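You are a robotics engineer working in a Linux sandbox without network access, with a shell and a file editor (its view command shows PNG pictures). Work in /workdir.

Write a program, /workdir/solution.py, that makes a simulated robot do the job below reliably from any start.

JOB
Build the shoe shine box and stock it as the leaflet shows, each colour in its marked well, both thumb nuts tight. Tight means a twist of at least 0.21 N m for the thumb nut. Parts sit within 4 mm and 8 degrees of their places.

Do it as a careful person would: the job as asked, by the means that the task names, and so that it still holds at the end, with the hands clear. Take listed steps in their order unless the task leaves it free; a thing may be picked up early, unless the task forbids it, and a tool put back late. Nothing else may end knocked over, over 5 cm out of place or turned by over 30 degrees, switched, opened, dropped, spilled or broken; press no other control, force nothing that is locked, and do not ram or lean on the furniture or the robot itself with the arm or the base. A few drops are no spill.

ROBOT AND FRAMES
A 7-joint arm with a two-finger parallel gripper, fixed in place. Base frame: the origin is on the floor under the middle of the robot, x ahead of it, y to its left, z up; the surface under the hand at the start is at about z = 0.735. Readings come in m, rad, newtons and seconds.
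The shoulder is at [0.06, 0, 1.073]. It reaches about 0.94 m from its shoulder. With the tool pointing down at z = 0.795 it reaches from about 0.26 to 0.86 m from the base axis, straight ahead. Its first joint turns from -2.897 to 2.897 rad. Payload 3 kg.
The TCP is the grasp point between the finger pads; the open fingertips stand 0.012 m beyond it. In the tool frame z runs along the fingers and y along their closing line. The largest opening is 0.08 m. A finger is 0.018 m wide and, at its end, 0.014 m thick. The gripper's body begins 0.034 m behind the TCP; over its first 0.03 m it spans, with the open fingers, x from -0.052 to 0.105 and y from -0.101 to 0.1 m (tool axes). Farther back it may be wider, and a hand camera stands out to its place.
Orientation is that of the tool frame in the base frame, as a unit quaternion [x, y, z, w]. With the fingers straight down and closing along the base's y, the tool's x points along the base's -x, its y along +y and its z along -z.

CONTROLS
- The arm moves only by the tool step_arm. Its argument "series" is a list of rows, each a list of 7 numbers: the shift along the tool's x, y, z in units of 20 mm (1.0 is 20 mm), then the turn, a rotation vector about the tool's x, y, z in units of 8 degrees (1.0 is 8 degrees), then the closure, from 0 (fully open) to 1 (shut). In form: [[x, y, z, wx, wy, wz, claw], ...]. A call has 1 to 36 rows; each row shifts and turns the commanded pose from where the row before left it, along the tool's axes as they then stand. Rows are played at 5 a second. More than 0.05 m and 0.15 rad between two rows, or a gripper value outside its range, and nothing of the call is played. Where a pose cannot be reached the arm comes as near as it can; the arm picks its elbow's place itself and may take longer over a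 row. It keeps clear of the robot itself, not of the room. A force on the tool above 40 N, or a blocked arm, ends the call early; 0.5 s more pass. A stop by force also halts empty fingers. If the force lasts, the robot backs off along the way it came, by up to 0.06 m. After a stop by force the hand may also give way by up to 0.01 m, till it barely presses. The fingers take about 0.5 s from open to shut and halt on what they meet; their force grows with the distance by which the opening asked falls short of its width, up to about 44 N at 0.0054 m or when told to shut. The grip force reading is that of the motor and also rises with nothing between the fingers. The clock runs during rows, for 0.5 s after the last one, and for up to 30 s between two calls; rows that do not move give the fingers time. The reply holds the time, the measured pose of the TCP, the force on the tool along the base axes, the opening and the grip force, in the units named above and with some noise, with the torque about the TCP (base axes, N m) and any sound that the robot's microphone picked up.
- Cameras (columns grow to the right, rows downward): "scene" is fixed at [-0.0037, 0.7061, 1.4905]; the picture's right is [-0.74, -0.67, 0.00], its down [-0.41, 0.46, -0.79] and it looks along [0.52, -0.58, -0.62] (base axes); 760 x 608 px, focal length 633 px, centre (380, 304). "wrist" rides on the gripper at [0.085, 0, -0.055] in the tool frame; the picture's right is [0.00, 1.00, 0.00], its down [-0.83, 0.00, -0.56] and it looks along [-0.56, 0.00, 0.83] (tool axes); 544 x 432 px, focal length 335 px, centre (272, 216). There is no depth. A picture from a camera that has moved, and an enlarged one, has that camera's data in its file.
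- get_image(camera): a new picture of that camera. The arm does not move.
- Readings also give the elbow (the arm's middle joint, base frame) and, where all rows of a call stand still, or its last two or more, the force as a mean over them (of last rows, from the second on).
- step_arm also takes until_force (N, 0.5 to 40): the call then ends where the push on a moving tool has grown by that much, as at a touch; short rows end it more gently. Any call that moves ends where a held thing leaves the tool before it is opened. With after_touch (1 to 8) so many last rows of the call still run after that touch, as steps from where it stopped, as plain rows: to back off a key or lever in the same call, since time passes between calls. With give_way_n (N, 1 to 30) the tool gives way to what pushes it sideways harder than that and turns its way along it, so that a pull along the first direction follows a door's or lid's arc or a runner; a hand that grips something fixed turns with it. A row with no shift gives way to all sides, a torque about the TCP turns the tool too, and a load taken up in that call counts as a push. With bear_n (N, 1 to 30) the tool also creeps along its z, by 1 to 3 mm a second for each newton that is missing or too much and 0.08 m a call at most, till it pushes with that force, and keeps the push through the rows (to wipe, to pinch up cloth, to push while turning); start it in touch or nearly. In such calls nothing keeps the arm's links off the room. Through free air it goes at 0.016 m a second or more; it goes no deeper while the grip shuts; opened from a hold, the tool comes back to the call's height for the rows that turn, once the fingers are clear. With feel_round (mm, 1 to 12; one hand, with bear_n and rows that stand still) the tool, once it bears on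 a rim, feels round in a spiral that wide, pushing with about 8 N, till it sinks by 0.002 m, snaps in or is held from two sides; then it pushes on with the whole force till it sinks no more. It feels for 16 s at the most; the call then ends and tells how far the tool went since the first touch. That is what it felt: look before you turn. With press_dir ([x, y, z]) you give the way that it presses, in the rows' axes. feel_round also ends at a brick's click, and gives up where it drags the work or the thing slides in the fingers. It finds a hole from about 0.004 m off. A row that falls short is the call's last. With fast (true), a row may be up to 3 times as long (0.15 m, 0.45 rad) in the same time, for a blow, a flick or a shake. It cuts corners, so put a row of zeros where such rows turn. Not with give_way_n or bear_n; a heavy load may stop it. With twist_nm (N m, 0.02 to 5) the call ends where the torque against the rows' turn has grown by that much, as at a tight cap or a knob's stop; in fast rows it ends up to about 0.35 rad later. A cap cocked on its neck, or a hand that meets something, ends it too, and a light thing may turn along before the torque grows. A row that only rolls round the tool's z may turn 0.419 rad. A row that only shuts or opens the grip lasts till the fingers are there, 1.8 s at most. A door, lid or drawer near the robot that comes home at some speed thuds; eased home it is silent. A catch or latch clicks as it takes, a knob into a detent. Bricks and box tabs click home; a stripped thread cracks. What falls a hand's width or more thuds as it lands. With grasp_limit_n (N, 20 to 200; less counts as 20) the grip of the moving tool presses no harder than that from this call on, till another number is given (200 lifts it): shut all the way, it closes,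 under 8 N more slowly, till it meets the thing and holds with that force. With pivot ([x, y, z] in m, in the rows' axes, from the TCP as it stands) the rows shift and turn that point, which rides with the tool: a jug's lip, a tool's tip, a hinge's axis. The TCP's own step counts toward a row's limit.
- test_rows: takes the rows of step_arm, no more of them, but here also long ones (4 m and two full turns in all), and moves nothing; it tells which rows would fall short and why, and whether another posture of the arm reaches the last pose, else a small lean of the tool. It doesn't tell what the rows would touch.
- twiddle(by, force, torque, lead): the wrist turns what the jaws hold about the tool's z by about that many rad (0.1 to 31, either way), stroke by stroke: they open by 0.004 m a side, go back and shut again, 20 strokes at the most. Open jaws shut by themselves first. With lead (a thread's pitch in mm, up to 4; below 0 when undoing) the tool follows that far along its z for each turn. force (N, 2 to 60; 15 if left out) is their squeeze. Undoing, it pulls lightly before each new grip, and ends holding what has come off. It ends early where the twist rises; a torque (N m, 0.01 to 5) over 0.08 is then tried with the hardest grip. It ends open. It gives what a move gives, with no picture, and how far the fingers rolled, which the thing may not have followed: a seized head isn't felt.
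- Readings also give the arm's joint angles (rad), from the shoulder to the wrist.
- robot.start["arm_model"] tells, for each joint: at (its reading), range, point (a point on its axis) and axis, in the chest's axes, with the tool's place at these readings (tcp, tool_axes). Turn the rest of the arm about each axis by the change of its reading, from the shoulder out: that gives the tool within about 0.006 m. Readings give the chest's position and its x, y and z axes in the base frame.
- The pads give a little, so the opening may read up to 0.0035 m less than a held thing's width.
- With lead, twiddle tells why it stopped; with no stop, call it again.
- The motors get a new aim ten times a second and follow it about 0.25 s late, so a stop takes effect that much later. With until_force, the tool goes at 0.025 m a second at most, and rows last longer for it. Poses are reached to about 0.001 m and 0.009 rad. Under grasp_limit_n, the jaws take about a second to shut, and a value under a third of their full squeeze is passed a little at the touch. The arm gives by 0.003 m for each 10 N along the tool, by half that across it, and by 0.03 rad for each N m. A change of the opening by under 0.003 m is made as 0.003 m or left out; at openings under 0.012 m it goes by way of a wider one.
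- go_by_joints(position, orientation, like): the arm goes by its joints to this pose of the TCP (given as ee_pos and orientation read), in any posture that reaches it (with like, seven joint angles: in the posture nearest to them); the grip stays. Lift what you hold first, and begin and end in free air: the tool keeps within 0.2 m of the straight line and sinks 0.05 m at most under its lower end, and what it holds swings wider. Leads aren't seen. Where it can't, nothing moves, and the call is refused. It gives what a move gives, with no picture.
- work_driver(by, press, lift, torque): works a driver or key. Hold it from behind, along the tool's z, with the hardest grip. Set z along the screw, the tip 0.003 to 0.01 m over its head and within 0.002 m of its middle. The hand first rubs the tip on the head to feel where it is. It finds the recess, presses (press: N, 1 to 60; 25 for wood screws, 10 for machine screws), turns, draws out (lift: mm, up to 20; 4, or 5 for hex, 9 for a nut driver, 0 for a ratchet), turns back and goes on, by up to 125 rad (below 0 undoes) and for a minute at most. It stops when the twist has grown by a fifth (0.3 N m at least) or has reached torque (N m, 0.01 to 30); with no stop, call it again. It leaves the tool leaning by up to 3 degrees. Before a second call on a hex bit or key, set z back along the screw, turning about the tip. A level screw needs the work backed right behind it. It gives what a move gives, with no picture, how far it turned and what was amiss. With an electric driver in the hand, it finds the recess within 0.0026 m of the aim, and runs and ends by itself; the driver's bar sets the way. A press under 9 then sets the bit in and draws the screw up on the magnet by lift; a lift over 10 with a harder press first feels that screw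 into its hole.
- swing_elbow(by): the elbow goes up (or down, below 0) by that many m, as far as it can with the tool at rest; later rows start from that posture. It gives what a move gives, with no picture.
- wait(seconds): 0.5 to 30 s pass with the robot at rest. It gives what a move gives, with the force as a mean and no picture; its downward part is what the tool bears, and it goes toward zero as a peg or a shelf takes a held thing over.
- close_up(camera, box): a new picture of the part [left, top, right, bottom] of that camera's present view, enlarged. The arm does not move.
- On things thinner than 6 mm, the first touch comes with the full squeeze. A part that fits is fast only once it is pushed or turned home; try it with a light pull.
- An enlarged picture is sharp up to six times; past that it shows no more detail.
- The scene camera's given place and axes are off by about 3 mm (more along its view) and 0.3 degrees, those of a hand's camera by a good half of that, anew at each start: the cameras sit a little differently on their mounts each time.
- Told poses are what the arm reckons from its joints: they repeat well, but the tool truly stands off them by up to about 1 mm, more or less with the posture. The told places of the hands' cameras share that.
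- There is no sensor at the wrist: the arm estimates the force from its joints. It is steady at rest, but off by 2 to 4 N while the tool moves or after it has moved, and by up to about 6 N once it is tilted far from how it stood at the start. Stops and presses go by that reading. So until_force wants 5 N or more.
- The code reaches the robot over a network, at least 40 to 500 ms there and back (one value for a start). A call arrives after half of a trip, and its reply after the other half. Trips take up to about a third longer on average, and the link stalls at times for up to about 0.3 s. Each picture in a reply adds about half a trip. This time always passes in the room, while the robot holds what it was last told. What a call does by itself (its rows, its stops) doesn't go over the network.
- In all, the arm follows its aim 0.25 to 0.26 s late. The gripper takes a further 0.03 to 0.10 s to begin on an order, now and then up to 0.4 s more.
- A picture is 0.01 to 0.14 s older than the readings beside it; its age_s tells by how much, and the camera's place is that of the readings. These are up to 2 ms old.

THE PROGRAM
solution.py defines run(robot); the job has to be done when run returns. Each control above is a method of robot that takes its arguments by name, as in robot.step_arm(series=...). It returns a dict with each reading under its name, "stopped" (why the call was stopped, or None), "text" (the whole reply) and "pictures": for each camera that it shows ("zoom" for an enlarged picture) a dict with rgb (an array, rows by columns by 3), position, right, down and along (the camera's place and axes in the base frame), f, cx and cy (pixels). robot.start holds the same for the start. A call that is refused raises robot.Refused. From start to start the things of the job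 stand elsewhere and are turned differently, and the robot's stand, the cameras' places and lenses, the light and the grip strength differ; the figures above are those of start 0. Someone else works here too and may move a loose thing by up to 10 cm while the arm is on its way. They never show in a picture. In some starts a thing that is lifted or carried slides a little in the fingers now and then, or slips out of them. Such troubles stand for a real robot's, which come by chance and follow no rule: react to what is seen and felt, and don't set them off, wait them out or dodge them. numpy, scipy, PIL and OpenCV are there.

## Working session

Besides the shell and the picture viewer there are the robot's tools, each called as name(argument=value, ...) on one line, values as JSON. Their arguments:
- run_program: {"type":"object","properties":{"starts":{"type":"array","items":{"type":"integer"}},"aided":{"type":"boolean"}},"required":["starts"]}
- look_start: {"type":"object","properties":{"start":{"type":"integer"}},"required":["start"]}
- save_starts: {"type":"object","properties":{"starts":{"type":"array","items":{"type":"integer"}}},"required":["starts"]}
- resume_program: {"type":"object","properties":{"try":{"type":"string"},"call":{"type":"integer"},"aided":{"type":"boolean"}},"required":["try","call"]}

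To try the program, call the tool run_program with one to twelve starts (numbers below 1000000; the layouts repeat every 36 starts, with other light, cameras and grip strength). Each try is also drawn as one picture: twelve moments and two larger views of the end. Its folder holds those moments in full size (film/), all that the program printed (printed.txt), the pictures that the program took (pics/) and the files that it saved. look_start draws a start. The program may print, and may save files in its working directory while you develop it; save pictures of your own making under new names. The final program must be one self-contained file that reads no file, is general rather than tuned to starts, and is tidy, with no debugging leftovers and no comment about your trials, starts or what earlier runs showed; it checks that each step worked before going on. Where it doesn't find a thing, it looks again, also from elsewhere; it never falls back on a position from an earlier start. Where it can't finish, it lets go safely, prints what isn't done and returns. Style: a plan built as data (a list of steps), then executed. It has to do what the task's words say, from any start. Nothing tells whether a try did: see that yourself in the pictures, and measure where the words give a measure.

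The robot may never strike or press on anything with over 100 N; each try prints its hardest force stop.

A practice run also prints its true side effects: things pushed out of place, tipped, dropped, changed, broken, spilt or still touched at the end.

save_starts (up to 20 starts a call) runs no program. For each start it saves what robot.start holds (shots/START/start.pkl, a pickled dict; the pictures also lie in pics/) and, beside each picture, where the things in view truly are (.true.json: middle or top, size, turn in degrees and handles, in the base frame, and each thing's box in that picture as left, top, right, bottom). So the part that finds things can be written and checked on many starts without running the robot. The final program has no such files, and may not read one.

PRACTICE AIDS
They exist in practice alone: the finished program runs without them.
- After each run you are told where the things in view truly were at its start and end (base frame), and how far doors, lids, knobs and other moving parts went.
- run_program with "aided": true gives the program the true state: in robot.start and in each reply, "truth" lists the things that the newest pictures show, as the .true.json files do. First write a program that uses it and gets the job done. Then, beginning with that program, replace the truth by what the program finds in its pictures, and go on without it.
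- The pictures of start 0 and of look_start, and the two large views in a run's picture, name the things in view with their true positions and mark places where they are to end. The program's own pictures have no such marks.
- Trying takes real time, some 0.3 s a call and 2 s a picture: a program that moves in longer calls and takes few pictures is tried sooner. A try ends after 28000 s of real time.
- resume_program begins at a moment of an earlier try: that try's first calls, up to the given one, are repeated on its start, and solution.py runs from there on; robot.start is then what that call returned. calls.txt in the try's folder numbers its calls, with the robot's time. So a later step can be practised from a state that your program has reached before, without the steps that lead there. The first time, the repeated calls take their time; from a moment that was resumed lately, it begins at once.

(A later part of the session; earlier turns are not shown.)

```bash
cd /workdir; cat src/i_work.py
```

```text
# ---------------------------------------------------------------------------------------------- handling

ATTEMPTS = 8
PITCH = 1.25 * MM
THREAD = 7.7 * MM
TWIST = 0.5
NUT_FLATS = 25 * MM, 27.9 * MM


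class Worker:
    """Takes things, puts them in their seats and checks that they are there."""

    def __init__(self, scene):
        self.scene, self.arm = scene, scene.arm
        self.done, self.jams, self.troubled = set(), 0, False

    # Taking

    def approach(self, tool, spheres):
        """Goes to where the hand can come down to the tool pose in a straight line."""
        way = Z if self.scene.held else way_up(tool)
        q, room = self.arm.chain.postures(tool[None])
        q, reached = self.arm.chain.solve(shifted(tool, rise(tool, spheres, 0.15 + 0.09 * tool[2, 2]) / way[2] * way)[None], q)
        if room[0] < 0 or not reached[0]:
            raise Trouble("the place is out of reach")
        self.scene.travel(q[0])
        self.arm.pause()

    def take(self, thing, move, views):
        """Grips the thing, checking on the way down that it is still there, and lifts it a little."""
        scene, arm, kind = self.scene, self.arm, thing.kind
        thing.pose = move.tool @ inverse(move.hold)
        arm.grip(move.gap)
        self.approach(move.tool, hand_points(move.gap))
        for height in (0.035, 0):
            views = [*views, scene.picture(scene.surroundings(thing, 0.012))]
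            found = scene.refit(thing, views[-1:], 2, 1.5)
            if found.quality < kind.sure - 0.08:
                raise Trouble(f"the {thing} is not where it was")
            thing.pose = scene.refit(thing, views, 1.5, 0.3 if kind.round else 1).pose
            tool = pose((thing.pose @ move.hold)[:3, 3], (move.tool if kind.round else thing.pose @ move.hold)[:3, :3])
            if height:
                scene.check(arm.move(shifted(tool, height * way_up(tool)), rest=2))
            else:
                scene.check(arm.move(tool, stride=0.004, rest=1, until_force=9))
        arm.grip(0, rows=3)
        if not -5 * MM < arm.gap - move.grips.width < 2 * MM:
            scene.miss(thing)
            raise Trouble(f"the fingers closed to {arm.gap / MM:.0f} mm on the {thing}")
        self.lift(thing, move.grips, inverse(move.hold))

    def lift(self, thing, grips, in_hand):
        scene, arm = self.scene, self.arm
        scene.held, scene.grips, scene.in_hand, scene.as_taken = thing, grips, in_hand, in_hand
        thing.guesses, thing.near, thing.step, self.jams = [thing.pose], None, None, 0
        scene.check(arm.move(shifted(arm.aim, 0.03 * Z), stride=0.005, until_force=20))
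        arm.pause()

    def push(self, thing, push):
        """Slides or turns a thing that the fingers can't straddle squarely, or snatches it and lays it elsewhere."""
        scene, arm, track = self.scene, self.arm, push.track
        arm.grip(OPEN)
        self.approach(track[0], hand_points(OPEN))
        if scene.refit(thing, [scene.picture(scene.surroundings(thing, 0.012))], 2, 1.5).quality < thing.kind.sure - 0.08:
            raise Trouble(f"the {thing} is not where it was")
        arm.grip(push.gap, rows=3)
        scene.check(arm.move(shifted(track[0], 0.035 * way_up(track[0])), rest=2))
        scene.check(arm.move(track[0], stride=0.004, rest=1, until_force=9))
        arm.follow([T for a, b in zip(track, track[1:]) for T in steps_between(a, b, 0.003)], until_force=10)
        if push.grips:
            for gap in (0.06, 0.045, 0.025, 0):
                arm.grip(gap, rows=3)
            self.lift(thing, push.grips, inverse(track[-1]) @ push.end)
            return self.set_down()
        shift = (arm.tool[:3, 3] - track[0, :3, 3]) * (1, 1, 0)
        scene.lose(thing, thing.centre + shift)
        scene.check(arm.move(shifted(arm.aim, -2 * MM * unit(shift)), rest=1))
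        scene.check(arm.move(shifted(arm.aim, 0.03 * Z), stride=0.005))
        scene.rise()
        arm.grip(0.06)

    def make_room(self, thing, goals, waiting):
        """For a thing that can't be taken: scoops it up, sets aside a loose thing or one of the stock that hinders, or pushes it."""
        scene, chain, resting = self.scene, self.arm.chain, self.scene.resting_goals(thing)
        scoop = plan_scoop(chain, thing.kind, thing.pose, resting, scene.solids(thing))
        if scoop:
            return self.push(thing, scoop)
        loose = [t for t in scene.loose(thing, *waiting) if thing not in scene.lying_on(*t.solid, t)]
        stock = [t for t in scene.standing(thing, *waiting) if t.step and t.step.mark is not None]
        for others, stage in itertools.product((loose, loose + stock), (goals, resting)):
            move = plan_pick(chain, thing.kind, thing.pose, stage, scene.solids(thing, *others))
            hindering = move and in_the_way(others, np.concatenate([column(move.tool), column(move.end)]), hand_points(move.gap))
            if hindering:
                return self.set_aside(hindering[0], (thing, *waiting))
        push = plan_push(chain, thing.kind, thing.pose, resting, scene.solids(thing, *loose))
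        if push is None:
            raise Trouble(f"there is no way to take the {thing}")
        hindering = in_the_way(loose, np.concatenate([column(push.track[0]), push.track, column(push.track[-1])]), hand_points(push.gap))
        hindering += in_the_way(loose, steps_between(thing.pose, push.end, 0.01), part_points(thing.kind.shape), -2 * MM)
        return self.set_aside(hindering[0], (thing, *waiting)) if hindering else self.push(thing, push)

    def advance(self, thing, views, stages, waiting=()):
        """Takes the thing for the first of the stages (goals) that is within one move, and returns that.

        If none is, or something lies on it, it does something towards that.
        """
        scene, first = self.scene, next(stages)
        on_top = [t for t in scene.lying_on(*thing.solid, thing) if t not in waiting]
        if on_top:
            return self.set_aside(on_top[0], (thing, *waiting))
        for goals in itertools.chain([first], stages):
            move = plan_pick(self.arm.chain, thing.kind, thing.pose, goals, scene.solids(thing))
            if move:
                self.take(thing, move, views)
                return goals
        return self.make_room(thing, first, waiting)

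    def set_aside(self, thing, waiting=()):
        """Moves the thing to a free place, or else does something towards that."""
        views = self.scene.inspect(thing)
        goals = self.advance(thing, views, iter([self.scene.resting_goals(thing, away=0.06)]), waiting)
        if goals:
            self.set_down(goals)

    def fetch(self, thing, step):
        """Takes the thing for its seat, unless it has dropped into that. What lies on the base is cleared away first."""
        scene = self.scene
        for _ in range(10):
            litter = [t for t in scene.loose(thing) if (np.abs(place(inverse(scene.base), t.centre)) < (0.16, 0.09, 1)).all()]
            litter += scene.lying_on(thing.kind.shape, step.seat(scene), thing)
            if litter:
                self.set_aside(litter[0])
                continue
            views, goals = scene.inspect(thing), step.goals(scene)
            if np.linalg.norm(thing.pose[:3, 3] - step.seat(scene)[:3, 3]) < 0.01 and self.sits(thing, step, views):
                return
            stage = self.advance(thing, views, scene.stages(thing, goals))
            if stage is goals:
                return
            if stage:
                self.set_down(stage)
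        raise Trouble(f"there is no way to take the {thing}")

    # Putting

    def hover(self, goals):
        """Brings the held thing over the goal that suits its hold best, choosing anew if it moves in the fingers.

        Returns which goal that is and the drop for it, or None.
        """
        scene, arm = self.scene, self.arm
        scene.refit_load([scene.picture()], margin=0.11)
        for _ in range(3):
            hold = inverse(scene.in_hand)
            costs, tools, drops = placements(arm.chain, scene.grips.span, hold[None], goals.poses, scene.solids(), goals.drops)
            best = best_placement(goals.costs + costs[0], tools[0], scene.grips.span, scene.solids())
            if best is None:
                return None
            scene.held.guesses.append(goals.poses[best])
            scene.rise()
            self.approach(goals.poses[best] @ hold, scene.spheres())
            scene.refit_load([scene.picture()])
            distance, angle = gap_between(hold, inverse(scene.in_hand))
            if distance < 4 * MM and angle < 3 * DEG:
                break
        return best, drops[0, best]

    def set_down(self, goals=None):
        """Sets the held thing down at one of the goals, or else in any resting place."""
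        scene, arm, thing = self.scene, self.arm, self.scene.held
        choice = goals and self.hover(goals)
        if not choice:
            goals = scene.resting_goals(thing)
            choice = self.hover(goals)
        if not choice:
            raise Trouble(f"the {thing} can't be set down as it is held")
        goal = goals.poses[choice[0]]
        thing.rests += (goal,)
        scene.check(arm.move(shifted(goal @ inverse(scene.in_hand), (0.012 if thing.kind.round else 0.018) * Z), rest=2))
        if thing.kind.round:
            arm.move(shifted(arm.aim, -0.014 * Z), stride=MM, rest=1, until_force=6)
            scene.check()
        elif abs(goal[2, 0]) > 0.9:
            self.peck(goal[:3, 1])
        else:
            self.lower(goal, 0.015, 0)
        self.release()

    def peck(self, sideways):
        """Tries spots side by side till the end of the held panel finds the gap between the rack's jaws, and lowers it in."""
        arm, above = self.arm, self.arm.aim
        for start in shifted(above, np.outer(np.array([0, 1, -1, 2, -2, 3, -3, 4, -4]) * 1.4 * MM, sideways)):
            self.scene.check(arm.move(shifted(start, 2 * MM * Z), rest=1))
            if not arm.move(shifted(start, -0.011 * Z), stride=MM, rest=1, until_force=6):
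                arm.move(shifted(start, -0.018 * Z), stride=1.5 * MM, rest=1, until_force=6)
                return self.scene.check()
            self.scene.check(arm.move(shifted(start, 2 * MM * Z)))
        raise Trouble(f"the {self.scene.held} does not go into the rack")

    def release(self):
        scene, arm = self.scene, self.arm
        thing, scene.held = scene.held, None
        thing.pose, thing.guesses = scene.load, []
        arm.grip(max(scene.grips.span, arm.gap) + 2 * SLACK, rows=2)
        scene.check(arm.move(shifted(arm.aim, (0.115 + 0.09 * arm.aim[2, 2]) * way_up(arm.aim)), stride=0.006))
        scene.rise()

    def settle(self, goal, ends):
        """Brings the ends (points of the tool's frame) to where the goal has them, sideways to a fraction of a millimetre.

        The joints stick and then slip, so the tool is jogged off and back till it comes to rest well enough.
        """
        arm, offsets = self.arm, []
        self.scene.check(arm.move(goal, stride=0.004, rest=1))
        for tries in range(12):
            misses = (carry(arm.tool, ends) - carry(goal, ends)) @ goal[:3, 1]
            if np.abs(misses).max() < (0.2 + 0.025 * tries) * MM:
                break
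            offsets.append(step_between(arm.aim, arm.tool))
            aim = nudged(goal, -np.sum(offsets, 0) / (len(offsets) + 1))
            miss = step_between(goal, arm.tool)
            jog = np.array([0, 1.5 * MM, 0, 0, 0, 0.012]) * np.sign(miss) * (np.abs(miss) > (1, 0.1 * MM, 1, 1, 1, 0.0012))
            self.scene.check(arm.follow([nudged(aim, jog)] * 3 + [aim] * 2))

    def measure(self):
        """Measures the base and the held thing in one picture; returns whether enough of the base showed."""
        views = [self.scene.picture()]
        self.scene.refit_load(views, margin=0.11)
        return self.scene.refit_base(views)

    def height(self, seat):
        """How high the held thing's foot is over the seat."""
        return self.scene.load[2, 3] - seat[2, 3]

    def put(self, step):
        """Brings the held thing over its seat, aligns it by eye and lowers it in."""
        scene, arm, kind = self.scene, self.arm, step.kind
        choice = self.hover(step.goals(scene))
        if choice is None:
            self.set_down()
            raise Trouble("it could not be put in as it was held")
        which, drop = choice

        def over(height):
            return shifted(step.goals(scene).poses[which], height * Z) @ inverse(scene.in_hand)

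        if not self.measure():
            above, middle = arm.aim, pose(place(scene.load, kind.shape.middle))
            scene.check(arm.move(middle @ spin(np.copysign(1.2, arm.q[6])) @ inverse(middle) @ above, rest=2))
            self.measure()
            scene.check(arm.move(above))
        scene.check(arm.move(over(kind.entry + 0.012), rest=3))
        self.measure()
        if kind.round:
            scene.check(arm.move(over(kind.entry + 3 * MM), stride=0.004, rest=1))
        else:
            self.settle(over(kind.entry + 3 * MM), carry(scene.in_hand, np.outer((-1, 1), kind.shape.high[0] * X)))
        self.lower(step.seat(scene), kind.entry, drop)

    def stir(self, depth, radius):
        """Sinks slowly by depth while going round in widening circles, so that an edge that has caught slips into its seat."""
        rows = np.arange(1, 29)
        radii = radius * np.interp(rows, (0, 3, 18, 25, 28), (0, 0.25, 1, 1, 0))
        offsets = radii[:, None] * level(rows * np.pi / 3) - np.outer(np.interp(rows, (0, 6, 28), (0, 0.6, 1)) * depth, Z)
        self.arm.follow(shifted(self.arm.aim, offsets), until_force=25)
        self.scene.check()

    def lower(self, seat, entry, drop):
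        """Lowers the held thing from over the entry of its seat till it is home, or within the drop of that."""
        scene, arm = self.scene, self.arm

        def down_to(height, stride, force):
            stopped = arm.move(shifted(arm.aim, (height - self.height(seat)) * Z), stride=stride, rest=1, until_force=force)
            scene.check()
            return stopped

        kind = scene.held.kind
        if kind.round:
            down_to(entry - 5 * MM, MM, 7)
        for radius in np.array([3, 4, 4] if kind.panel else [1.4, 2, 2.6]) * MM:
            if self.height(seat) > entry - 3.5 * MM:
                self.stir(np.clip(self.height(seat) - entry, 0, 3 * MM) + (7 if kind.panel else 4) * MM, radius)
            stopped = down_to(drop + 5 * MM, 3 * MM, 10) if self.height(seat) > drop + 7 * MM else None
            stopped = stopped or down_to(drop - 0.5 * MM, 1.5 * MM, 8)
            if self.height(seat) < min(drop + (entry / 2 if kind.round else 4 * MM), entry - 2.5 * MM):
                return
            self.stir(2 * MM, radius if kind.panel else 1.4 * MM)
        self.jams += 1
        raise Trouble(f"the {scene.held} stops {self.height(seat) / MM:.0f} mm over its seat")

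    def sits(self, thing, step, views):
        """Whether the views show the thing in its seat."""
        kind, found, seat = thing.kind, self.scene.locate(thing, views), step.seat(self.scene)
        off = np.linalg.norm(place(found.pose, kind.shape.middle) - place(seat, kind.shape.middle))
        square = kind.round or np.cos(kind.spins * heading((inverse(seat) @ found.pose)[:3, 0])) > np.cos(kind.spins * 3 * DEG)
        if found.quality > kind.sure and off < 3.2 * MM and angle_between(found.pose[:3, 2], Z) < 6 * DEG and square:
            thing.pose, thing.step = pose(seat[:3, 3], tip_onto(found.pose[:3, 2], Z) @ found.pose[:3, :3]), step
        return thing.step is step

    # Screwing

    def straddle(self, nut, axes):
        """Measures the nut on its stud from just above it, and lowers the open fingers round it."""
        scene, arm = self.scene, self.arm
        arm.grip(NUTS.grips[0].width + 4 * SLACK)
        scene.check(arm.move(pose(place(nut.pose, 0.028 * Z), axes), rest=2))
        views = [scene.picture()]
        scene.refit_base(views)
        found = fit(NUT, nut.pose, views, [0.5, 0.5, 3, 0, 0, 0], reaches=(4, 2.5, 1.5, 1))
        if found.quality < NUTS.sure - 0.08:
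            scene.lose(nut, nut.centre)
            raise Trouble("the nut is not on its stud")
        nut.pose = found.pose
        scene.check(arm.move(pose(place(nut.pose, 0.018 * Z), axes), stride=0.003, rest=1, until_force=9))

    def withstands(self):
        """Turns the nut on with the hardest grip; returns whether it stays behind, so that its corners force the fingers apart.

        That takes a twist of about half a newton metre.
        """
        arm = self.arm
        arm.grip(0, rows=3)
        least = arm.gap
        for _ in range(22):
            self.scene.check(arm.follow([arm.aim @ spin(0.06)]))
            least = min(least, arm.gap)
            if NUT_FLATS[0] < least < NUT_FLATS[1] and arm.gap > least + 0.45 * MM:
                return True
        return False

    # The actions of the plan

    def look_round(self, step):
        self.scene.explore(PLAN)

    def fit_in(self, step):
        scene = self.scene
        things = [t for t in scene.things if (t.kind, t.paint, t.step) == (step.kind, scene.marks.get(step, t.paint), None)]
        if scene.held and (scene.held not in things or self.jams > 1):
            self.set_down()
        if scene.held is None:
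            for lost in [t for t in scene.things if t.pose is None and t.near is not None]:
                scene.inspect(lost)
            seat = step.seat(scene)[:3, 3]
            self.fetch(min(things, key=lambda t: np.inf if t.pose is None else np.linalg.norm(t.centre - seat) + (t.pose[2, 2] < 0.98)), step)
        thing = scene.held
        if thing is None:
            return
        self.put(step)
        self.release()
        self.arm.pause()
        views = [scene.picture()]
        scene.refit_base(views)
        if not (self.sits(thing, step, views) or self.sits(thing, step, scene.inspect(thing))):
            raise Trouble(f"the {thing} does not sit right")

    def tighten(self, step):
        """Runs the nut down, centring the hand on it every two turns, till it is seen on the foot rest and withstands a hard twist."""
        scene, arm = self.scene, self.arm
        nut = min((t for t in scene.things if t.kind is NUTS and t.step), key=lambda t: np.linalg.norm(t.centre - step.seat(scene)[:3, 3]))
        tools = nut.pose @ pose(0.019 * Z, tool_axes(around(12)))
        arm.grip(NUTS.grips[0].width + 4 * SLACK)
        costs = stances(arm.chain, tools, arm.gap, scene.solids(nut), 0.06)
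        costs += stances(arm.chain, tools @ spin(1.3), arm.gap, scene.solids(nut), 0.06)
        self.approach(tools[costs.argmin()], hand_points(arm.gap))
        axes, stopped = tip_onto(arm.aim[:3, 2], -Z) @ arm.aim[:3, :3], None
        for _ in range(14):
            self.straddle(nut, axes)
            slack = nut.pose[2, 3] - step.seat(scene)[2, 3]
            stiff = (stopped or slack < MM) and self.withstands()
            if stiff and slack < 2.2 * MM:
                arm.grip(NUTS.grips[0].width + 4 * SLACK, rows=2)
                return scene.rise()
            by = -3.0 if stiff else float(np.clip(2 * np.pi * slack / PITCH + 2, 3, 12.5))
            stopped = arm.call("twiddle", by=by, force=40 if stiff else 15, torque=TWIST, lead=np.sign(by) * PITCH / MM)
            arm.aim = arm.tool
            nut.pose = shifted(nut.pose, -np.clip(arm.reply["fingers rolled"] / (2 * np.pi) * PITCH, -MM, max(slack, 0)) * Z)
        raise Trouble("the nut does not come tight")

    def review(self, step):
        """Looks whether all that has been put in still sits; what doesn't is sought, and its step is to be done again."""
        scene = self.scene
        views = scene.tour(REVIEW_SIGHTS, 0.3)
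        scene.refit_base(views)
        for thing in [t for t in scene.things if t.step]:
            found = scene.refit(thing, views, 1, 1.5)
            if found.count > 60 and found.quality < thing.kind.sure - 0.08:
                its_step, thing.step = thing.step, None
                self.sits(thing, its_step, scene.inspect(thing))

    def withdraw(self, step):
        self.scene.rise()
        self.scene.gaze(place(self.scene.base, 0.08 * Z), 0, 35, 0.45)

    # Carrying out

    def back_off(self):
        """Frees the hand after trouble; a thing that it holds stays in it."""
        if self.scene.held is None:
            self.arm.grip(min(self.arm.gap + 0.014, OPEN), rows=2)
        self.scene.rise()
        if self.scene.held is None:
            self.arm.grip(0.06)
        self.arm.pause()

    def let_go(self):
        """Sets down what is held, in its resting place or else straight below, and takes the hand clear."""
        def lower_and_release():
            self.arm.move(shifted(self.arm.aim, (TABLE - self.arm.aim[2, 3]) * Z), stride=0.005, until_force=6)
            self.release()

        for action in (self.back_off, self.set_down, lower_and_release):
            try:
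                if self.scene.held or action == self.back_off:
                    action()
            except Trouble as trouble:
                print(f"letting go: {trouble}")

    def undone(self, plan):
        """A step that has put a thing in its seat counts only while that thing is there."""
        seated = [thing.step for thing in self.scene.things]
        return [step for step in plan if step not in (seated if step.action is Worker.fit_in else self.done)]

    def attempt(self, step):
        try:
            if self.troubled:
                self.back_off()
            step.action(self, step)
            self.done.add(step)
            self.troubled = False
        except Trouble as trouble:
            print(f"{step.name}: {trouble}")
            self.troubled = True

    def carry_out(self, plan):
        """Always goes on with the first step that isn't done."""
        tries = Counter()
        while (left := self.undone(plan)) and tries[left[0]] < ATTEMPTS:
            tries[left[0]] += 1
            self.attempt(left[0])
        if left:
            self.let_go()
            print("Not done: " + "; ".join(step.name for step in left))
        else:
            print("The box is built and stocked, and both nuts are tight.")
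```

run_program(starts=[166,167,168,169,170,171,172,173,174,175,176,177])

```text
start 166: the program ran to its end; ended at 1331 s after 675 calls; force stops 0; side effects: none; picture: runs/063_start166/film.png
truly, at the start (base frame, m): shine box base middle [0.442, 0.387, 0.818], turned -49.0 degrees; green end panel middle [0.089, 0.662, 0.805], turned 37.0 degrees; red side panel middle [0.248, 0.584, 0.769], turned 37.0 degrees; green end panel middle [0.215, 0.757, 0.805], turned 37.0 degrees; red side panel middle [0.275, 0.548, 0.769], turned 37.0 degrees; yellow divider middle [0.224, 0.616, 0.769], turned 37.0 degrees; foot rest middle [0.187, 0.663, 0.762], turned 37.0 degrees; black polish tin middle [0.724, 0.282, 0.753], turned -98.0 degrees; black dauber middle [0.574, 0.06, 0.779], turned 143.0 degrees; brown polish tin middle [0.686, -0.011, 0.753], turned -83.0 degrees; brown dauber middle [0.771, 0.059, 0.787], turned -71.0 degrees; cream polish tin middle [0.694, 0.1, 0.753], turned -140.0 degrees; cream dauber middle [0.811, 0.23, 0.787], turned 147.0 degrees; blue bottle middle [0.648, 0.246, 0.789], turned 55.0 degrees; white bottle middle [0.883, 0.169, 0.789], turned 5.0 degrees; thumb nut middle [0.847, 0.254, 0.751], turned -48.0 degrees
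truly, at the end (base frame, m): shine box base middle [0.476, 0.419, 0.818], turned -42.0 degrees; green end panel middle [0.089, 0.662, 0.805], turned 37.0 degrees; red side panel middle [0.428, 0.365, 0.775], turned -42.0 degrees; green end panel middle [0.215, 0.757, 0.805], turned 37.0 degrees; red side panel middle [0.523, 0.472, 0.775], turned 138.0 degrees; yellow divider middle [0.475, 0.418, 0.775], turned 48.0 degrees; foot rest middle [0.187, 0.663, 0.762], turned 37.0 degrees; black polish tin middle [0.48, 0.366, 0.773], turned 85.0 degrees; black dauber middle [0.42, 0.412, 0.793], turned -139.0 degrees; brown polish tin middle [0.529, 0.421, 0.773], turned -27.0 degrees; brown dauber middle [0.447, 0.444, 0.793], turned 67.0 degrees; cream polish tin middle [0.542, 0.359, 0.773], turned -49.0 degrees; cream dauber middle [0.47, 0.475, 0.793], turned 22.0 degrees; blue bottle middle [0.387, 0.451, 0.795], turned -15.0 degrees; white bottle middle [0.433, 0.502, 0.795], turned -111.0 degrees; thumb nut middle [0.847, 0.254, 0.751], turned -48.0 degrees
the divider between the cleats: the yellow divider does not sit right
the divider between the cleats: the arm was stopped: stopped in row 7: the force on the tool changed by as much as was asked; the commanded pose now lies on the row's line, as far along as the tool got
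a tin into its well: the arm was stopped: stopped in row 8: the force on the tool changed by as much as was asked; the commanded pose now lies on the row's line, as far along as the tool got
a tin into its well: the arm was stopped: stopped in row 8: the force on the tool changed by as much as was asked; the commanded pose now lies on the row's line, as far along as the tool got
a tin into its well: the arm was stopped: stopped in row 8: the force on the tool changed by as much as was asked; the commanded pose now lies on the row's line, as far along as the tool got
a tin into its well: the arm was stopped: stopped in row 8: the force on the tool changed by as much as was asked; the commanded pose now lies on the row's line, as far along as the tool got
a tin into its well: the arm was stopped: stopped in row 7: the force on the tool changed by as much as was asked; the commanded pose now lies on the row's line, as far along as the tool got
a tin into its well: the arm was stopped: stopped in row 8: the force on the tool changed by as much as was asked; the commanded pose now lies on the row's line, as far along as the tool got
a tin into its well: the arm was stopped: stopped in row 7: the force on the tool changed by as much as was asked; the commanded pose now lies on the row's line, as far along as the tool got
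Not done: a tin into its well; the divider between the cleats; an end panel into its slots; an end panel into its slots; checking the walls; the foot rest onto the studs; a thumb nut onto its stud; a thumb nut tight; a thumb nut onto its stud; a thumb nut tight; the first nut still tight; the hand clear

start 167: the program ran to its end; ended at 1556 s after 769 calls; force stops 0; side effects: none; picture: runs/063_start167/film.png
truly, at the start (base frame, m): shine box base middle [0.403, 0.414, 0.818], turned -47.0 degrees; green end panel middle [0.063, 0.706, 0.805], turned 41.0 degrees; red side panel middle [0.226, 0.637, 0.769], turned 41.0 degrees; green end panel middle [0.183, 0.809, 0.805], turned 41.0 degrees; red side panel middle [0.255, 0.603, 0.769], turned 41.0 degrees; yellow divider middle [0.2, 0.668, 0.769], turned 41.0 degrees; foot rest middle [0.161, 0.713, 0.762], turned 41.0 degrees; black polish tin middle [0.656, 0.024, 0.753], turned -115.0 degrees; black dauber middle [0.727, 0.108, 0.787], turned 74.0 degrees; brown polish tin middle [0.576, 0.248, 0.753], turned -152.0 degrees; brown dauber middle [0.732, 0.249, 0.787], turned -152.0 degrees; cream polish tin middle [0.496, 0.149, 0.753], turned 50.0 degrees; cream dauber middle [0.629, 0.21, 0.787], turned -17.0 degrees; blue bottle middle [0.528, 0.206, 0.789], turned -32.0 degrees; white bottle middle [0.844, 0.254, 0.789], turned -51.0 degrees; thumb nut middle [0.822, 0.198, 0.751], turned 43.0 degrees
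truly, at the end (base frame, m): shine box base middle [0.402, 0.413, 0.818], turned -47.0 degrees; green end panel middle [0.501, 0.307, 0.811], turned 43.0 degrees; red side panel middle [0.349, 0.363, 0.775], turned -47.0 degrees; green end panel middle [0.303, 0.519, 0.811], turned -137.0 degrees; red side panel middle [0.454, 0.463, 0.775], turned 133.0 degrees; yellow divider middle [0.401, 0.412, 0.775], turned 43.0 degrees; foot rest middle [0.402, 0.413, 0.883], turned -47.0 degrees; black polish tin middle [0.402, 0.36, 0.773], turned -88.0 degrees; black dauber middle [0.346, 0.411, 0.793], turned 132.0 degrees; brown polish tin middle [0.454, 0.409, 0.773], turned 175.0 degrees; brown dauber middle [0.376, 0.441, 0.793], turned -34.0 degrees; cream polish tin middle [0.462, 0.349, 0.773], turned -147.0 degrees; cream dauber middle [0.407, 0.469, 0.793], turned -19.0 degrees; blue bottle middle [0.317, 0.453, 0.795], turned -109.0 degrees; white bottle middle [0.367, 0.5, 0.795], turned -163.0 degrees; thumb nut middle [0.486, 0.324, 0.894], turned -44.0 degrees
The box is built and stocked, and both nuts are tight.

start 168: the program ran to its end; ended at 1875 s after 976 calls; force stops 0; side effects: none; picture: runs/063_start168/film.png
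truly, at the start (base frame, m): shine box base middle [0.439, 0.31, 0.818], turned -42.0 degrees; green end panel middle [0.07, 0.56, 0.805], turned 38.0 degrees; green end panel middle [0.195, 0.658, 0.805], turned 38.0 degrees; red side panel middle [0.257, 0.449, 0.769], turned 38.0 degrees; yellow divider middle [0.205, 0.516, 0.769], turned 38.0 degrees; foot rest middle [0.168, 0.563, 0.762], turned 38.0 degrees; black polish tin middle [0.604, -0.126, 0.751], turned 73.0 degrees; black dauber middle [0.742, -0.085, 0.746], turned 39.0 degrees; brown polish tin middle [0.479, 0.009, 0.752], turned -30.0 degrees; brown dauber middle [0.666, 0.18, 0.787], turned 8.0 degrees; cream polish tin middle [0.631, 0.074, 0.753], turned -36.0 degrees; cream dauber middle [0.586, 0.168, 0.787], turned -168.0 degrees; blue bottle middle [0.773, 0.241, 0.75], turned -47.0 degrees; white bottle middle [0.699, 0.005, 0.789], turned 77.0 degrees; thumb nut middle [0.668, 0.284, 0.743], turned -47.0 degrees; thumb nut middle [0.84, 0.126, 0.744], turned 121.0 degrees
truly, at the end (base frame, m): shine box base middle [0.439, 0.309, 0.818], turned -42.0 degrees; green end panel middle [0.331, 0.407, 0.811], turned 48.0 degrees; red side panel middle [0.487, 0.363, 0.775], turned 138.0 degrees; green end panel middle [0.545, 0.211, 0.811], turned 48.0 degrees; red side panel middle [0.39, 0.257, 0.775], turned -43.0 degrees; yellow divider middle [0.439, 0.31, 0.775], turned 47.0 degrees; foot rest middle [0.439, 0.31, 0.883], turned -43.0 degrees; black polish tin middle [0.443, 0.258, 0.773], turned -139.0 degrees; black dauber middle [0.383, 0.304, 0.793], turned 137.0 degrees; brown polish tin middle [0.491, 0.309, 0.773], turned -2.0 degrees; brown dauber middle [0.411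, 0.336, 0.793], turned 131.0 degrees; cream polish tin middle [0.504, 0.25, 0.773], turned -19.0 degrees; blue bottle middle [0.351, 0.344, 0.795], turned 71.0 degrees; white bottle middle [0.397, 0.394, 0.795], turned 94.0 degrees; thumb nut middle [0.349, 0.392, 0.894], turned -77.0 degrees; thumb nut middle [0.529, 0.227, 0.894], turned 16.0 degrees
a bottle into its well: the blue bottle has left the fingers
the near side panel, cleats inward: the red side panel stops 20 mm over its seat
the divider between the cleats: the yellow divider has left the fingers
The box is built and stocked, and both nuts are tight.

start 169: the program ran to its end; ended at 1807 s after 848 calls; force stops 0; side effects: none; picture: runs/063_start169/film.png
truly, at the start (base frame, m): shine box base middle [0.384, 0.421, 0.818], turned -41.0 degrees; green end panel middle [0.01, 0.639, 0.805], turned 47.0 degrees; red side panel middle [0.179, 0.589, 0.769], turned 47.0 degrees; green end panel middle [0.118, 0.754, 0.805], turned 47.0 degrees; red side panel middle [0.212, 0.558, 0.769], turned 47.0 degrees; yellow divider middle [0.15, 0.616, 0.769], turned 47.0 degrees; foot rest middle [0.106, 0.657, 0.762], turned 47.0 degrees; black polish tin middle [0.49, 0.108, 0.753], turned -9.0 degrees; black dauber middle [0.615, 0.026, 0.787], turned 96.0 degrees; brown polish tin middle [0.799, 0.166, 0.751], turned -33.0 degrees; brown dauber middle [0.693, 0.064, 0.787], turned 148.0 degrees; cream polish tin middle [0.582, 0.189, 0.753], turned -141.0 degrees; cream dauber middle [0.703, 0.276, 0.787], turned 26.0 degrees; blue bottle middle [0.674, 0.423, 0.75], turned 142.0 degrees; white bottle middle [0.544, 0.329, 0.759], turned 64.0 degrees; thumb nut middle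 [0.767, 0.266, 0.751], turned 58.0 degrees
truly, at the end (base frame, m): shine box base middle [0.383, 0.421, 0.818], turned -41.0 degrees; green end panel middle [0.275, 0.517, 0.811], turned 49.0 degrees; red side panel middle [0.336, 0.367, 0.775], turned -42.0 degrees; green end panel middle [0.492, 0.324, 0.811], turned -131.0 degrees; red side panel middle [0.432, 0.475, 0.775], turned 138.0 degrees; yellow divider middle [0.384, 0.422, 0.775], turned 49.0 degrees; foot rest middle [0.383, 0.42, 0.883], turned -41.0 degrees; black polish tin middle [0.387, 0.368, 0.773], turned 10.0 degrees; black dauber middle [0.327, 0.415, 0.793], turned 174.0 degrees; brown polish tin middle [0.436, 0.422, 0.773], turned 80.0 degrees; brown dauber middle [0.354, 0.446, 0.793], turned -71.0 degrees; cream polish tin middle [0.449, 0.363, 0.773], turned -62.0 degrees; cream dauber middle [0.383, 0.478, 0.793], turned 15.0 degrees; blue bottle middle [0.294, 0.454, 0.795], turned -50.0 degrees; white bottle middle [0.339, 0.505, 0.795], turned 108.0 degrees; thumb nut middle [0.475, 0.34, 0.894], turned -10.0 degrees
the near side panel, cleats inward: the red side panel stops 22 mm over its seat
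The box is built and stocked, and both nuts are tight.

start 170: the program ran to its end; ended at 2121 s after 953 calls; force stops 0; side effects: none; picture: runs/063_start170/film.png
truly, at the start (base frame, m): shine box base middle [0.44, 0.401, 0.818], turned -39.0 degrees; green end panel middle [0.053, 0.607, 0.805], turned 48.0 degrees; red side panel middle [0.223, 0.56, 0.769], turned 48.0 degrees; green end panel middle [0.159, 0.725, 0.805], turned 48.0 degrees; red side panel middle [0.257, 0.53, 0.769], turned 48.0 degrees; yellow divider middle [0.194, 0.587, 0.769], turned 48.0 degrees; foot rest middle [0.149, 0.627, 0.762], turned 48.0 degrees; black polish tin middle [0.472, 0.124, 0.753], turned -119.0 degrees; black dauber middle [0.531, 0.207, 0.779], turned -60.0 degrees; brown polish tin middle [0.607, 0.141, 0.753], turned 52.0 degrees; brown dauber middle [0.55, 0.267, 0.758], turned 46.0 degrees; cream polish tin middle [0.735, 0.064, 0.753], turned 139.0 degrees; cream dauber middle [0.754, 0.284, 0.779], turned 4.0 degrees; blue bottle middle [0.831, 0.142, 0.789], turned 118.0 degrees; white bottle middle [0.793, 0.218, 0.789], turned 126.0 degrees; thumb nut middle [0.67, 0.309, 0.751], turned 6.0 degrees
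truly, at the end (base frame, m): shine box base middle [0.44, 0.399, 0.818], turned -39.0 degrees; green end panel middle [0.327, 0.49, 0.811], turned 51.0 degrees; red side panel middle [0.486, 0.455, 0.775], turned 141.0 degrees; green end panel middle [0.553, 0.308, 0.811], turned -129.0 degrees; red side panel middle [0.394, 0.343, 0.775], turned -39.0 degrees; yellow divider middle [0.44, 0.398, 0.775], turned 51.0 degrees; foot rest middle [0.44, 0.399, 0.883], turned -39.0 degrees; black polish tin middle [0.448, 0.348, 0.773], turned -98.0 degrees; black dauber middle [0.384, 0.39, 0.793], turned 36.0 degrees; brown polish tin middle [0.492, 0.402, 0.773], turned 103.0 degrees; brown dauber middle [0.411, 0.422, 0.793], turned 28.0 degrees; cream polish tin middle [0.509, 0.344, 0.773], turned -169.0 degrees; cream dauber middle [0.438, 0.455, 0.793], turned 10.0 degrees; blue bottle middle [0.351, 0.429, 0.795], turned 153.0 degrees; white bottle middle [0.393, 0.481, 0.795], turned 132.0 degrees; thumb nut middle [0.345, 0.476, 0.894], turned 59.0 degrees
the near side panel, cleats inward: the red side panel stops 18 mm over its seat
the near side panel, cleats inward: the red side panel stops 34 mm over its seat
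the near side panel, cleats inward: the red side panel stops 22 mm over its seat
the near side panel, cleats inward: the red side panel stops 21 mm over its seat
The box is built and stocked, and both nuts are tight.

start 171: the program ran to its end; ended at 1734 s after 850 calls; force stops 0; side effects: none; picture: runs/063_start171/film.png
truly, at the start (base frame, m): shine box base middle [0.395, 0.423, 0.818], turned -40.0 degrees; green end panel middle [0.072, 0.692, 0.805], turned 51.0 degrees; red side panel middle [0.244, 0.653, 0.769], turned 51.0 degrees; green end panel middle [0.173, 0.814, 0.805], turned 51.0 degrees; red side panel middle [0.279, 0.624, 0.769], turned 51.0 degrees; yellow divider middle [0.213, 0.678, 0.769], turned 51.0 degrees; foot rest middle [0.167, 0.716, 0.762], turned 51.0 degrees; black polish tin middle [0.752, 0.239, 0.753], turned -29.0 degrees; black dauber middle [0.818, 0.188, 0.779], turned 83.0 degrees; brown polish tin middle [0.559, 0.145, 0.753], turned -106.0 degrees; brown dauber middle [0.868, 0.233, 0.779], turned -111.0 degrees; cream polish tin middle [0.684, 0.099, 0.753], turned 87.0 degrees; cream dauber middle [0.659, 0.22, 0.787], turned -155.0 degrees; blue bottle middle [0.638, 0.154, 0.789], turned -126.0 degrees; white bottle middle [0.614, 0.423, 0.75], turned -137.0 degrees; thumb nut middle [0.51, 0.238, 0.751], turned 144.0 degrees
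truly, at the end (base frame, m): shine box base middle [0.394, 0.423, 0.818], turned -40.0 degrees; green end panel middle [0.505, 0.33, 0.811], turned 50.0 degrees; red side panel middle [0.347, 0.368, 0.775], turned -40.0 degrees; green end panel middle [0.282, 0.515, 0.811], turned -130.0 degrees; red side panel middle [0.439, 0.479, 0.775], turned 140.0 degrees; yellow divider middle [0.393, 0.423, 0.775], turned 50.0 degrees; foot rest middle [0.394, 0.423, 0.883], turned -40.0 degrees; black polish tin middle [0.401, 0.371, 0.773], turned 170.0 degrees; black dauber middle [0.337, 0.415, 0.793], turned 163.0 degrees; brown polish tin middle [0.445, 0.426, 0.773], turned -55.0 degrees; brown dauber middle [0.365, 0.447, 0.793], turned 59.0 degrees; cream polish tin middle [0.461, 0.368, 0.773], turned -148.0 degrees; blue bottle middle [0.305, 0.453, 0.795], turned -175.0 degrees; white bottle middle [0.348, 0.506, 0.795], turned -142.0 degrees; thumb nut middle [0.3, 0.501, 0.894], turned -128.0 degrees; thumb nut middle [0.487, 0.345, 0.894], turned 2.0 degrees
a bottle into its well: the blue bottle has left the fingers
The box is built and stocked, and both nuts are tight.

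start 172: the program ran to its end; ended at 1644 s after 775 calls; force stops 0; side effects: none; picture: runs/063_start172/film.png
truly, at the start (base frame, m): shine box base middle [0.493, 0.365, 0.818], turned -58.0 degrees; green end panel middle [0.144, 0.63, 0.805], turned 49.0 degrees; red side panel middle [0.314, 0.585, 0.769], turned 49.0 degrees; green end panel middle [0.248, 0.748, 0.805], turned 49.0 degrees; red side panel middle [0.348, 0.555, 0.769], turned 49.0 degrees; yellow divider middle [0.284, 0.611, 0.769], turned 49.0 degrees; foot rest middle [0.239, 0.651, 0.762], turned 49.0 degrees; black polish tin middle [0.684, -0.044, 0.753], turned 154.0 degrees; black dauber middle [0.913, 0.153, 0.787], turned 64.0 degrees; brown polish tin middle [0.824, 0.212, 0.753], turned -6.0 degrees; brown dauber middle [0.611, 0.15, 0.787], turned -69.0 degrees; cream polish tin middle [0.678, 0.063, 0.753], turned 52.0 degrees; cream dauber middle [0.769, 0.1, 0.787], turned 29.0 degrees; blue bottle middle [0.735, 0.241, 0.789], turned 103.0 degrees; white bottle middle [0.826, -0.021, 0.75], turned -132.0 degrees; thumb nut middle [0.86, 0.089, 0.751], turned 151.0 degrees
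truly, at the end (base frame, m): shine box base middle [0.49, 0.366, 0.818], turned -59.0 degrees; green end panel middle [0.565, 0.242, 0.811], turned 31.0 degrees; red side panel middle [0.428, 0.329, 0.775], turned -58.0 degrees; green end panel middle [0.414, 0.489, 0.811], turned 32.0 degrees; red side panel middle [0.551, 0.404, 0.775], turned 122.0 degrees; yellow divider middle [0.49, 0.366, 0.775], turned 31.0 degrees; foot rest middle [0.49, 0.367, 0.883], turned -58.0 degrees; black polish tin middle [0.479, 0.315, 0.773], turned 171.0 degrees; black dauber middle [0.434, 0.377, 0.793], turned 95.0 degrees; brown polish tin middle [0.54, 0.353, 0.773], turned 55.0 degrees; brown dauber middle [0.471, 0.399, 0.793], turned 37.0 degrees; cream polish tin middle [0.536, 0.292, 0.773], turned 128.0 degrees; cream dauber middle [0.506, 0.421, 0.793], turned 15.0 degrees; blue bottle middle [0.415, 0.423, 0.795], turned 119.0 degrees; white bottle middle [0.472, 0.459, 0.795], turned 91.0 degrees; thumb nut middle [0.554, 0.262, 0.894], turned 96.0 degrees
The box is built and stocked, and both nuts are tight.

start 173: the program ran to its end; ended at 1544 s after 814 calls; force stops 0; side effects: none; picture: runs/063_start173/film.png
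truly, at the start (base frame, m): shine box base middle [0.295, 0.481, 0.818], turned -43.0 degrees; green end panel middle [-0.064, 0.705, 0.805], turned 48.0 degrees; red side panel middle [0.106, 0.657, 0.769], turned 48.0 degrees; green end panel middle [0.042, 0.822, 0.805], turned 48.0 degrees; red side panel middle [0.14, 0.627, 0.769], turned 48.0 degrees; yellow divider middle [0.077, 0.684, 0.769], turned 48.0 degrees; foot rest middle [0.032, 0.724, 0.762], turned 48.0 degrees; black polish tin middle [0.478, 0.368, 0.753], turned 71.0 degrees; black dauber middle [0.504, 0.135, 0.787], turned 109.0 degrees; brown polish tin middle [0.519, 0.249, 0.753], turned -53.0 degrees; brown dauber middle [0.661, 0.211, 0.787], turned 117.0 degrees; cream polish tin middle [0.632, 0.345, 0.753], turned 141.0 degrees; cream dauber middle [0.764, 0.269, 0.779], turned 162.0 degrees; blue bottle middle [0.49, 0.078, 0.789], turned 48.0 degrees; white bottle middle [0.591, 0.477, 0.772], turned 162.0 degrees; thumb nut middle [0.602, 0.141, 0.751], turned -33.0 degrees
truly, at the end (base frame, m): shine box base middle [0.294, 0.48, 0.818], turned -44.0 degrees; green end panel middle [0.399, 0.379, 0.811], turned 46.0 degrees; red side panel middle [0.244, 0.428, 0.775], turned -44.0 degrees; green end panel middle [0.19, 0.58, 0.811], turned -134.0 degrees; red side panel middle [0.344, 0.532, 0.775], turned 136.0 degrees; yellow divider middle [0.294, 0.48, 0.775], turned 46.0 degrees; foot rest middle [0.294, 0.48, 0.883], turned -44.0 degrees; black polish tin middle [0.297, 0.429, 0.773], turned 148.0 degrees; black dauber middle [0.238, 0.475, 0.793], turned 173.0 degrees; brown polish tin middle [0.346, 0.479, 0.773], turned -22.0 degrees; brown dauber middle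 [0.267, 0.507, 0.793], turned -122.0 degrees; cream polish tin middle [0.358, 0.42, 0.773], turned -158.0 degrees; cream dauber middle [0.297, 0.537, 0.793], turned 163.0 degrees; blue bottle middle [0.208, 0.516, 0.795], turned -116.0 degrees; white bottle middle [0.254, 0.566, 0.795], turned -71.0 degrees; thumb nut middle [0.382, 0.395, 0.894], turned -18.0 degrees
The box is built and stocked, and both nuts are tight.

start 174: the program ran to its end; ended at 1419 s after 749 calls; force stops 0; side effects: none; picture: runs/063_start174/film.png
truly, at the start (base frame, m): shine box base middle [0.512, 0.391, 0.818], turned -47.0 degrees; green end panel middle [0.135, 0.632, 0.805], turned 40.0 degrees; red side panel middle [0.298, 0.563, 0.769], turned 40.0 degrees; green end panel middle [0.255, 0.734, 0.805], turned 40.0 degrees; red side panel middle [0.327, 0.529, 0.769], turned 40.0 degrees; yellow divider middle [0.272, 0.593, 0.769], turned 40.0 degrees; foot rest middle [0.233, 0.639, 0.762], turned 40.0 degrees; black polish tin middle [0.829, 0.059, 0.752], turned -73.0 degrees; black dauber middle [0.641, 0.036, 0.787], turned -27.0 degrees; brown polish tin middle [0.552, 0.062, 0.75], turned -89.0 degrees; brown dauber middle [0.894, 0.116, 0.779], turned -160.0 degrees; cream polish tin middle [0.769, 0.018, 0.753], turned -58.0 degrees; cream dauber middle [0.667, 0.1, 0.787], turned -22.0 degrees; blue bottle middle [0.849, 0.214, 0.789], turned 48.0 degrees; white bottle middle [0.692, 0.268, 0.789], turned -150.0 degrees; thumb nut middle [0.581, 0.185, 0.746], turned -69.0 degrees
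truly, at the end (base frame, m): shine box base middle [0.512, 0.39, 0.818], turned -47.0 degrees; green end panel middle [0.413, 0.496, 0.811], turned 43.0 degrees; red side panel middle [0.564, 0.44, 0.775], turned 133.0 degrees; green end panel middle [0.612, 0.285, 0.811], turned -136.0 degrees; red side panel middle [0.46, 0.341, 0.775], turned -47.0 degrees; yellow divider middle [0.513, 0.391, 0.775], turned 43.0 degrees; foot rest middle [0.513, 0.391, 0.883], turned -46.0 degrees; black polish tin middle [0.512, 0.337, 0.773], turned -11.0 degrees; black dauber middle [0.456, 0.389, 0.793], turned 47.0 degrees; brown polish tin middle [0.565, 0.386, 0.773], turned -58.0 degrees; brown dauber middle [0.487, 0.418, 0.793], turned 3.0 degrees; cream polish tin middle [0.573, 0.325, 0.773], turned 30.0 degrees; blue bottle middle [0.428, 0.43, 0.795], turned -134.0 degrees; white bottle middle [0.477, 0.478, 0.795], turned -166.0 degrees; thumb nut middle [0.596, 0.302, 0.894], turned -49.0 degrees; thumb nut middle [0.428, 0.479, 0.894], turned 51.0 degrees
The box is built and stocked, and both nuts are tight.

start 175: the program ran to its end; ended at 1510 s after 794 calls; force stops 0; side effects: none; picture: runs/063_start175/film.png
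truly, at the start (base frame, m): shine box base middle [0.379, 0.458, 0.818], turned -34.0 degrees; green end panel middle [0.013, 0.711, 0.805], turned 42.0 degrees; red side panel middle [0.177, 0.646, 0.769], turned 42.0 degrees; green end panel middle [0.131, 0.816, 0.805], turned 42.0 degrees; red side panel middle [0.207, 0.612, 0.769], turned 42.0 degrees; yellow divider middle [0.15, 0.675, 0.769], turned 42.0 degrees; foot rest middle [0.11, 0.72, 0.762], turned 42.0 degrees; black polish tin middle [0.622, 0.083, 0.753], turned 118.0 degrees; black dauber middle [0.641, 0.238, 0.787], turned -66.0 degrees; brown polish tin middle [0.451, 0.189, 0.753], turned 22.0 degrees; brown dauber middle [0.544, 0.181, 0.787], turned -65.0 degrees; cream polish tin middle [0.498, 0.126, 0.751], turned 47.0 degrees; cream dauber middle [0.752, 0.186, 0.779], turned 81.0 degrees; blue bottle middle [0.656, 0.184, 0.789], turned -89.0 degrees; white bottle middle [0.718, 0.346, 0.789], turned 88.0 degrees; thumb nut middle [0.671, 0.436, 0.744], turned -137.0 degrees
truly, at the end (base frame, m): shine box base middle [0.377, 0.457, 0.818], turned -34.0 degrees; green end panel middle [0.258, 0.54, 0.811], turned 56.0 degrees; red side panel middle [0.336, 0.398, 0.775], turned -34.0 degrees; green end panel middle [0.495, 0.374, 0.811], turned -124.0 degrees; red side panel middle [0.417, 0.517, 0.775], turned 146.0 degrees; yellow divider middle [0.377, 0.457, 0.775], turned 56.0 degrees; foot rest middle [0.376, 0.456, 0.883], turned -34.0 degrees; black polish tin middle [0.388, 0.405, 0.773], turned 144.0 degrees; black dauber middle [0.322, 0.444, 0.793], turned 4.0 degrees; brown polish tin middle [0.429, 0.466, 0.773], turned 62.0 degrees; brown dauber middle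 [0.345, 0.478, 0.793], turned 66.0 degrees; cream polish tin middle [0.45, 0.407, 0.773], turned 146.0 degrees; cream dauber middle [0.369, 0.513, 0.793], turned 92.0 degrees; blue bottle middle [0.285, 0.478, 0.795], turned -108.0 degrees; white bottle middle [0.324, 0.534, 0.795], turned 84.0 degrees; thumb nut middle [0.276, 0.526, 0.894], turned -164.0 degrees
a thumb nut tight: the arm was stopped: stopped in row 5: the force on the tool changed by as much as was asked; the commanded pose now lies on the row's line, as far along as the tool got
The box is built and stocked, and both nuts are tight.

start 176: the program ran to its end; ended at 1561 s after 758 calls; force stops 0; side effects: none; picture: runs/063_start176/film.png
truly, at the start (base frame, m): shine box base middle [0.394, 0.499, 0.818], turned -51.0 degrees; green end panel middle [0.014, 0.708, 0.805], turned 46.0 degrees; red side panel middle [0.182, 0.655, 0.769], turned 46.0 degrees; green end panel middle [0.124, 0.821, 0.805], turned 46.0 degrees; red side panel middle [0.214, 0.623, 0.769], turned 46.0 degrees; yellow divider middle [0.154, 0.683, 0.769], turned 46.0 degrees; foot rest middle [0.11, 0.724, 0.762], turned 46.0 degrees; black polish tin middle [0.589, 0.071, 0.753], turned 146.0 degrees; black dauber middle [0.603, 0.386, 0.787], turned -159.0 degrees; brown polish tin middle [0.625, 0.236, 0.753], turned 157.0 degrees; brown dauber middle [0.503, 0.318, 0.779], turned 174.0 degrees; cream polish tin middle [0.534, 0.141, 0.753], turned -120.0 degrees; cream dauber middle [0.699, 0.148, 0.787], turned 93.0 degrees; blue bottle middle [0.786, 0.252, 0.789], turned 75.0 degrees; white bottle middle [0.727, 0.323, 0.789], turned 28.0 degrees; thumb nut middle [0.625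, 0.14, 0.751], turned 51.0 degrees
truly, at the end (base frame, m): shine box base middle [0.394, 0.498, 0.818], turned -51.0 degrees; green end panel middle [0.301, 0.61, 0.811], turned 39.0 degrees; red side panel middle [0.338, 0.452, 0.775], turned -51.0 degrees; green end panel middle [0.486, 0.386, 0.811], turned -141.0 degrees; red side panel middle [0.45, 0.544, 0.775], turned 129.0 degrees; yellow divider middle [0.394, 0.498, 0.775], turned 39.0 degrees; foot rest middle [0.394, 0.498, 0.883], turned -51.0 degrees; black polish tin middle [0.39, 0.447, 0.773], turned 156.0 degrees; black dauber middle [0.337, 0.501, 0.793], turned -120.0 degrees; brown polish tin middle [0.446, 0.492, 0.773], turned 136.0 degrees; brown dauber middle [0.37, 0.528, 0.793], turned -117.0 degrees; cream polish tin middle [0.45, 0.431, 0.773], turned -36.0 degrees; cream dauber middle [0.402, 0.554, 0.793], turned 87.0 degrees; blue bottle middle [0.313, 0.545, 0.795], turned 100.0 degrees; white bottle middle [0.365, 0.589, 0.795], turned 8.0 degrees; thumb nut middle [0.472, 0.404, 0.894], turned 58.0 degrees
The box is built and stocked, and both nuts are tight.

start 177: the program ran to its end; ended at 1622 s after 860 calls; force stops 0; side effects: none; picture: runs/063_start177/film.png
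truly, at the start (base frame, m): shine box base middle [0.495, 0.371, 0.818], turned -46.0 degrees; green end panel middle [0.136, 0.605, 0.805], turned 45.0 degrees; red side panel middle [0.304, 0.549, 0.769], turned 45.0 degrees; green end panel middle [0.248, 0.717, 0.805], turned 45.0 degrees; red side panel middle [0.335, 0.517, 0.769], turned 45.0 degrees; yellow divider middle [0.275, 0.577, 0.769], turned 45.0 degrees; foot rest middle [0.233, 0.62, 0.762], turned 45.0 degrees; black polish tin middle [0.798, 0.06, 0.753], turned 20.0 degrees; black dauber middle [0.778, 0.374, 0.746], turned 166.0 degrees; brown polish tin middle [0.516, 0.108, 0.751], turned -32.0 degrees; brown dauber middle [0.905, 0.188, 0.787], turned -104.0 degrees; cream polish tin middle [0.599, 0.034, 0.752], turned 69.0 degrees; cream dauber middle [0.703, 0.141, 0.787], turned 86.0 degrees; blue bottle middle [0.589, 0.228, 0.763], turned -144.0 degrees; white bottle middle [0.729, 0.289, 0.789], turned 25.0 degrees; thumb nut middle [0.676, 0.085, 0.751], turned 178.0 degrees
truly, at the end (base frame, m): shine box base middle [0.494, 0.37, 0.818], turned -46.0 degrees; green end panel middle [0.394, 0.474, 0.811], turned 44.0 degrees; red side panel middle [0.442, 0.32, 0.775], turned -46.0 degrees; green end panel middle [0.594, 0.265, 0.811], turned -136.0 degrees; red side panel middle [0.546, 0.419, 0.775], turned 134.0 degrees; yellow divider middle [0.494, 0.369, 0.775], turned 44.0 degrees; foot rest middle [0.494, 0.369, 0.883], turned -46.0 degrees; black polish tin middle [0.495, 0.317, 0.773], turned 34.0 degrees; black dauber middle [0.438, 0.368, 0.793], turned -102.0 degrees; brown polish tin middle [0.545, 0.367, 0.773], turned -2.0 degrees; brown dauber middle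 [0.468, 0.397, 0.793], turned 75.0 degrees; cream polish tin middle [0.555, 0.306, 0.773], turned 141.0 degrees; cream dauber middle [0.498, 0.426, 0.793], turned 85.0 degrees; blue bottle middle [0.409, 0.41, 0.795], turned 178.0 degrees; white bottle middle [0.458, 0.456, 0.795], turned 9.0 degrees; thumb nut middle [0.409, 0.458, 0.894], turned -145.0 degrees
The box is built and stocked, and both nuts are tight.
```

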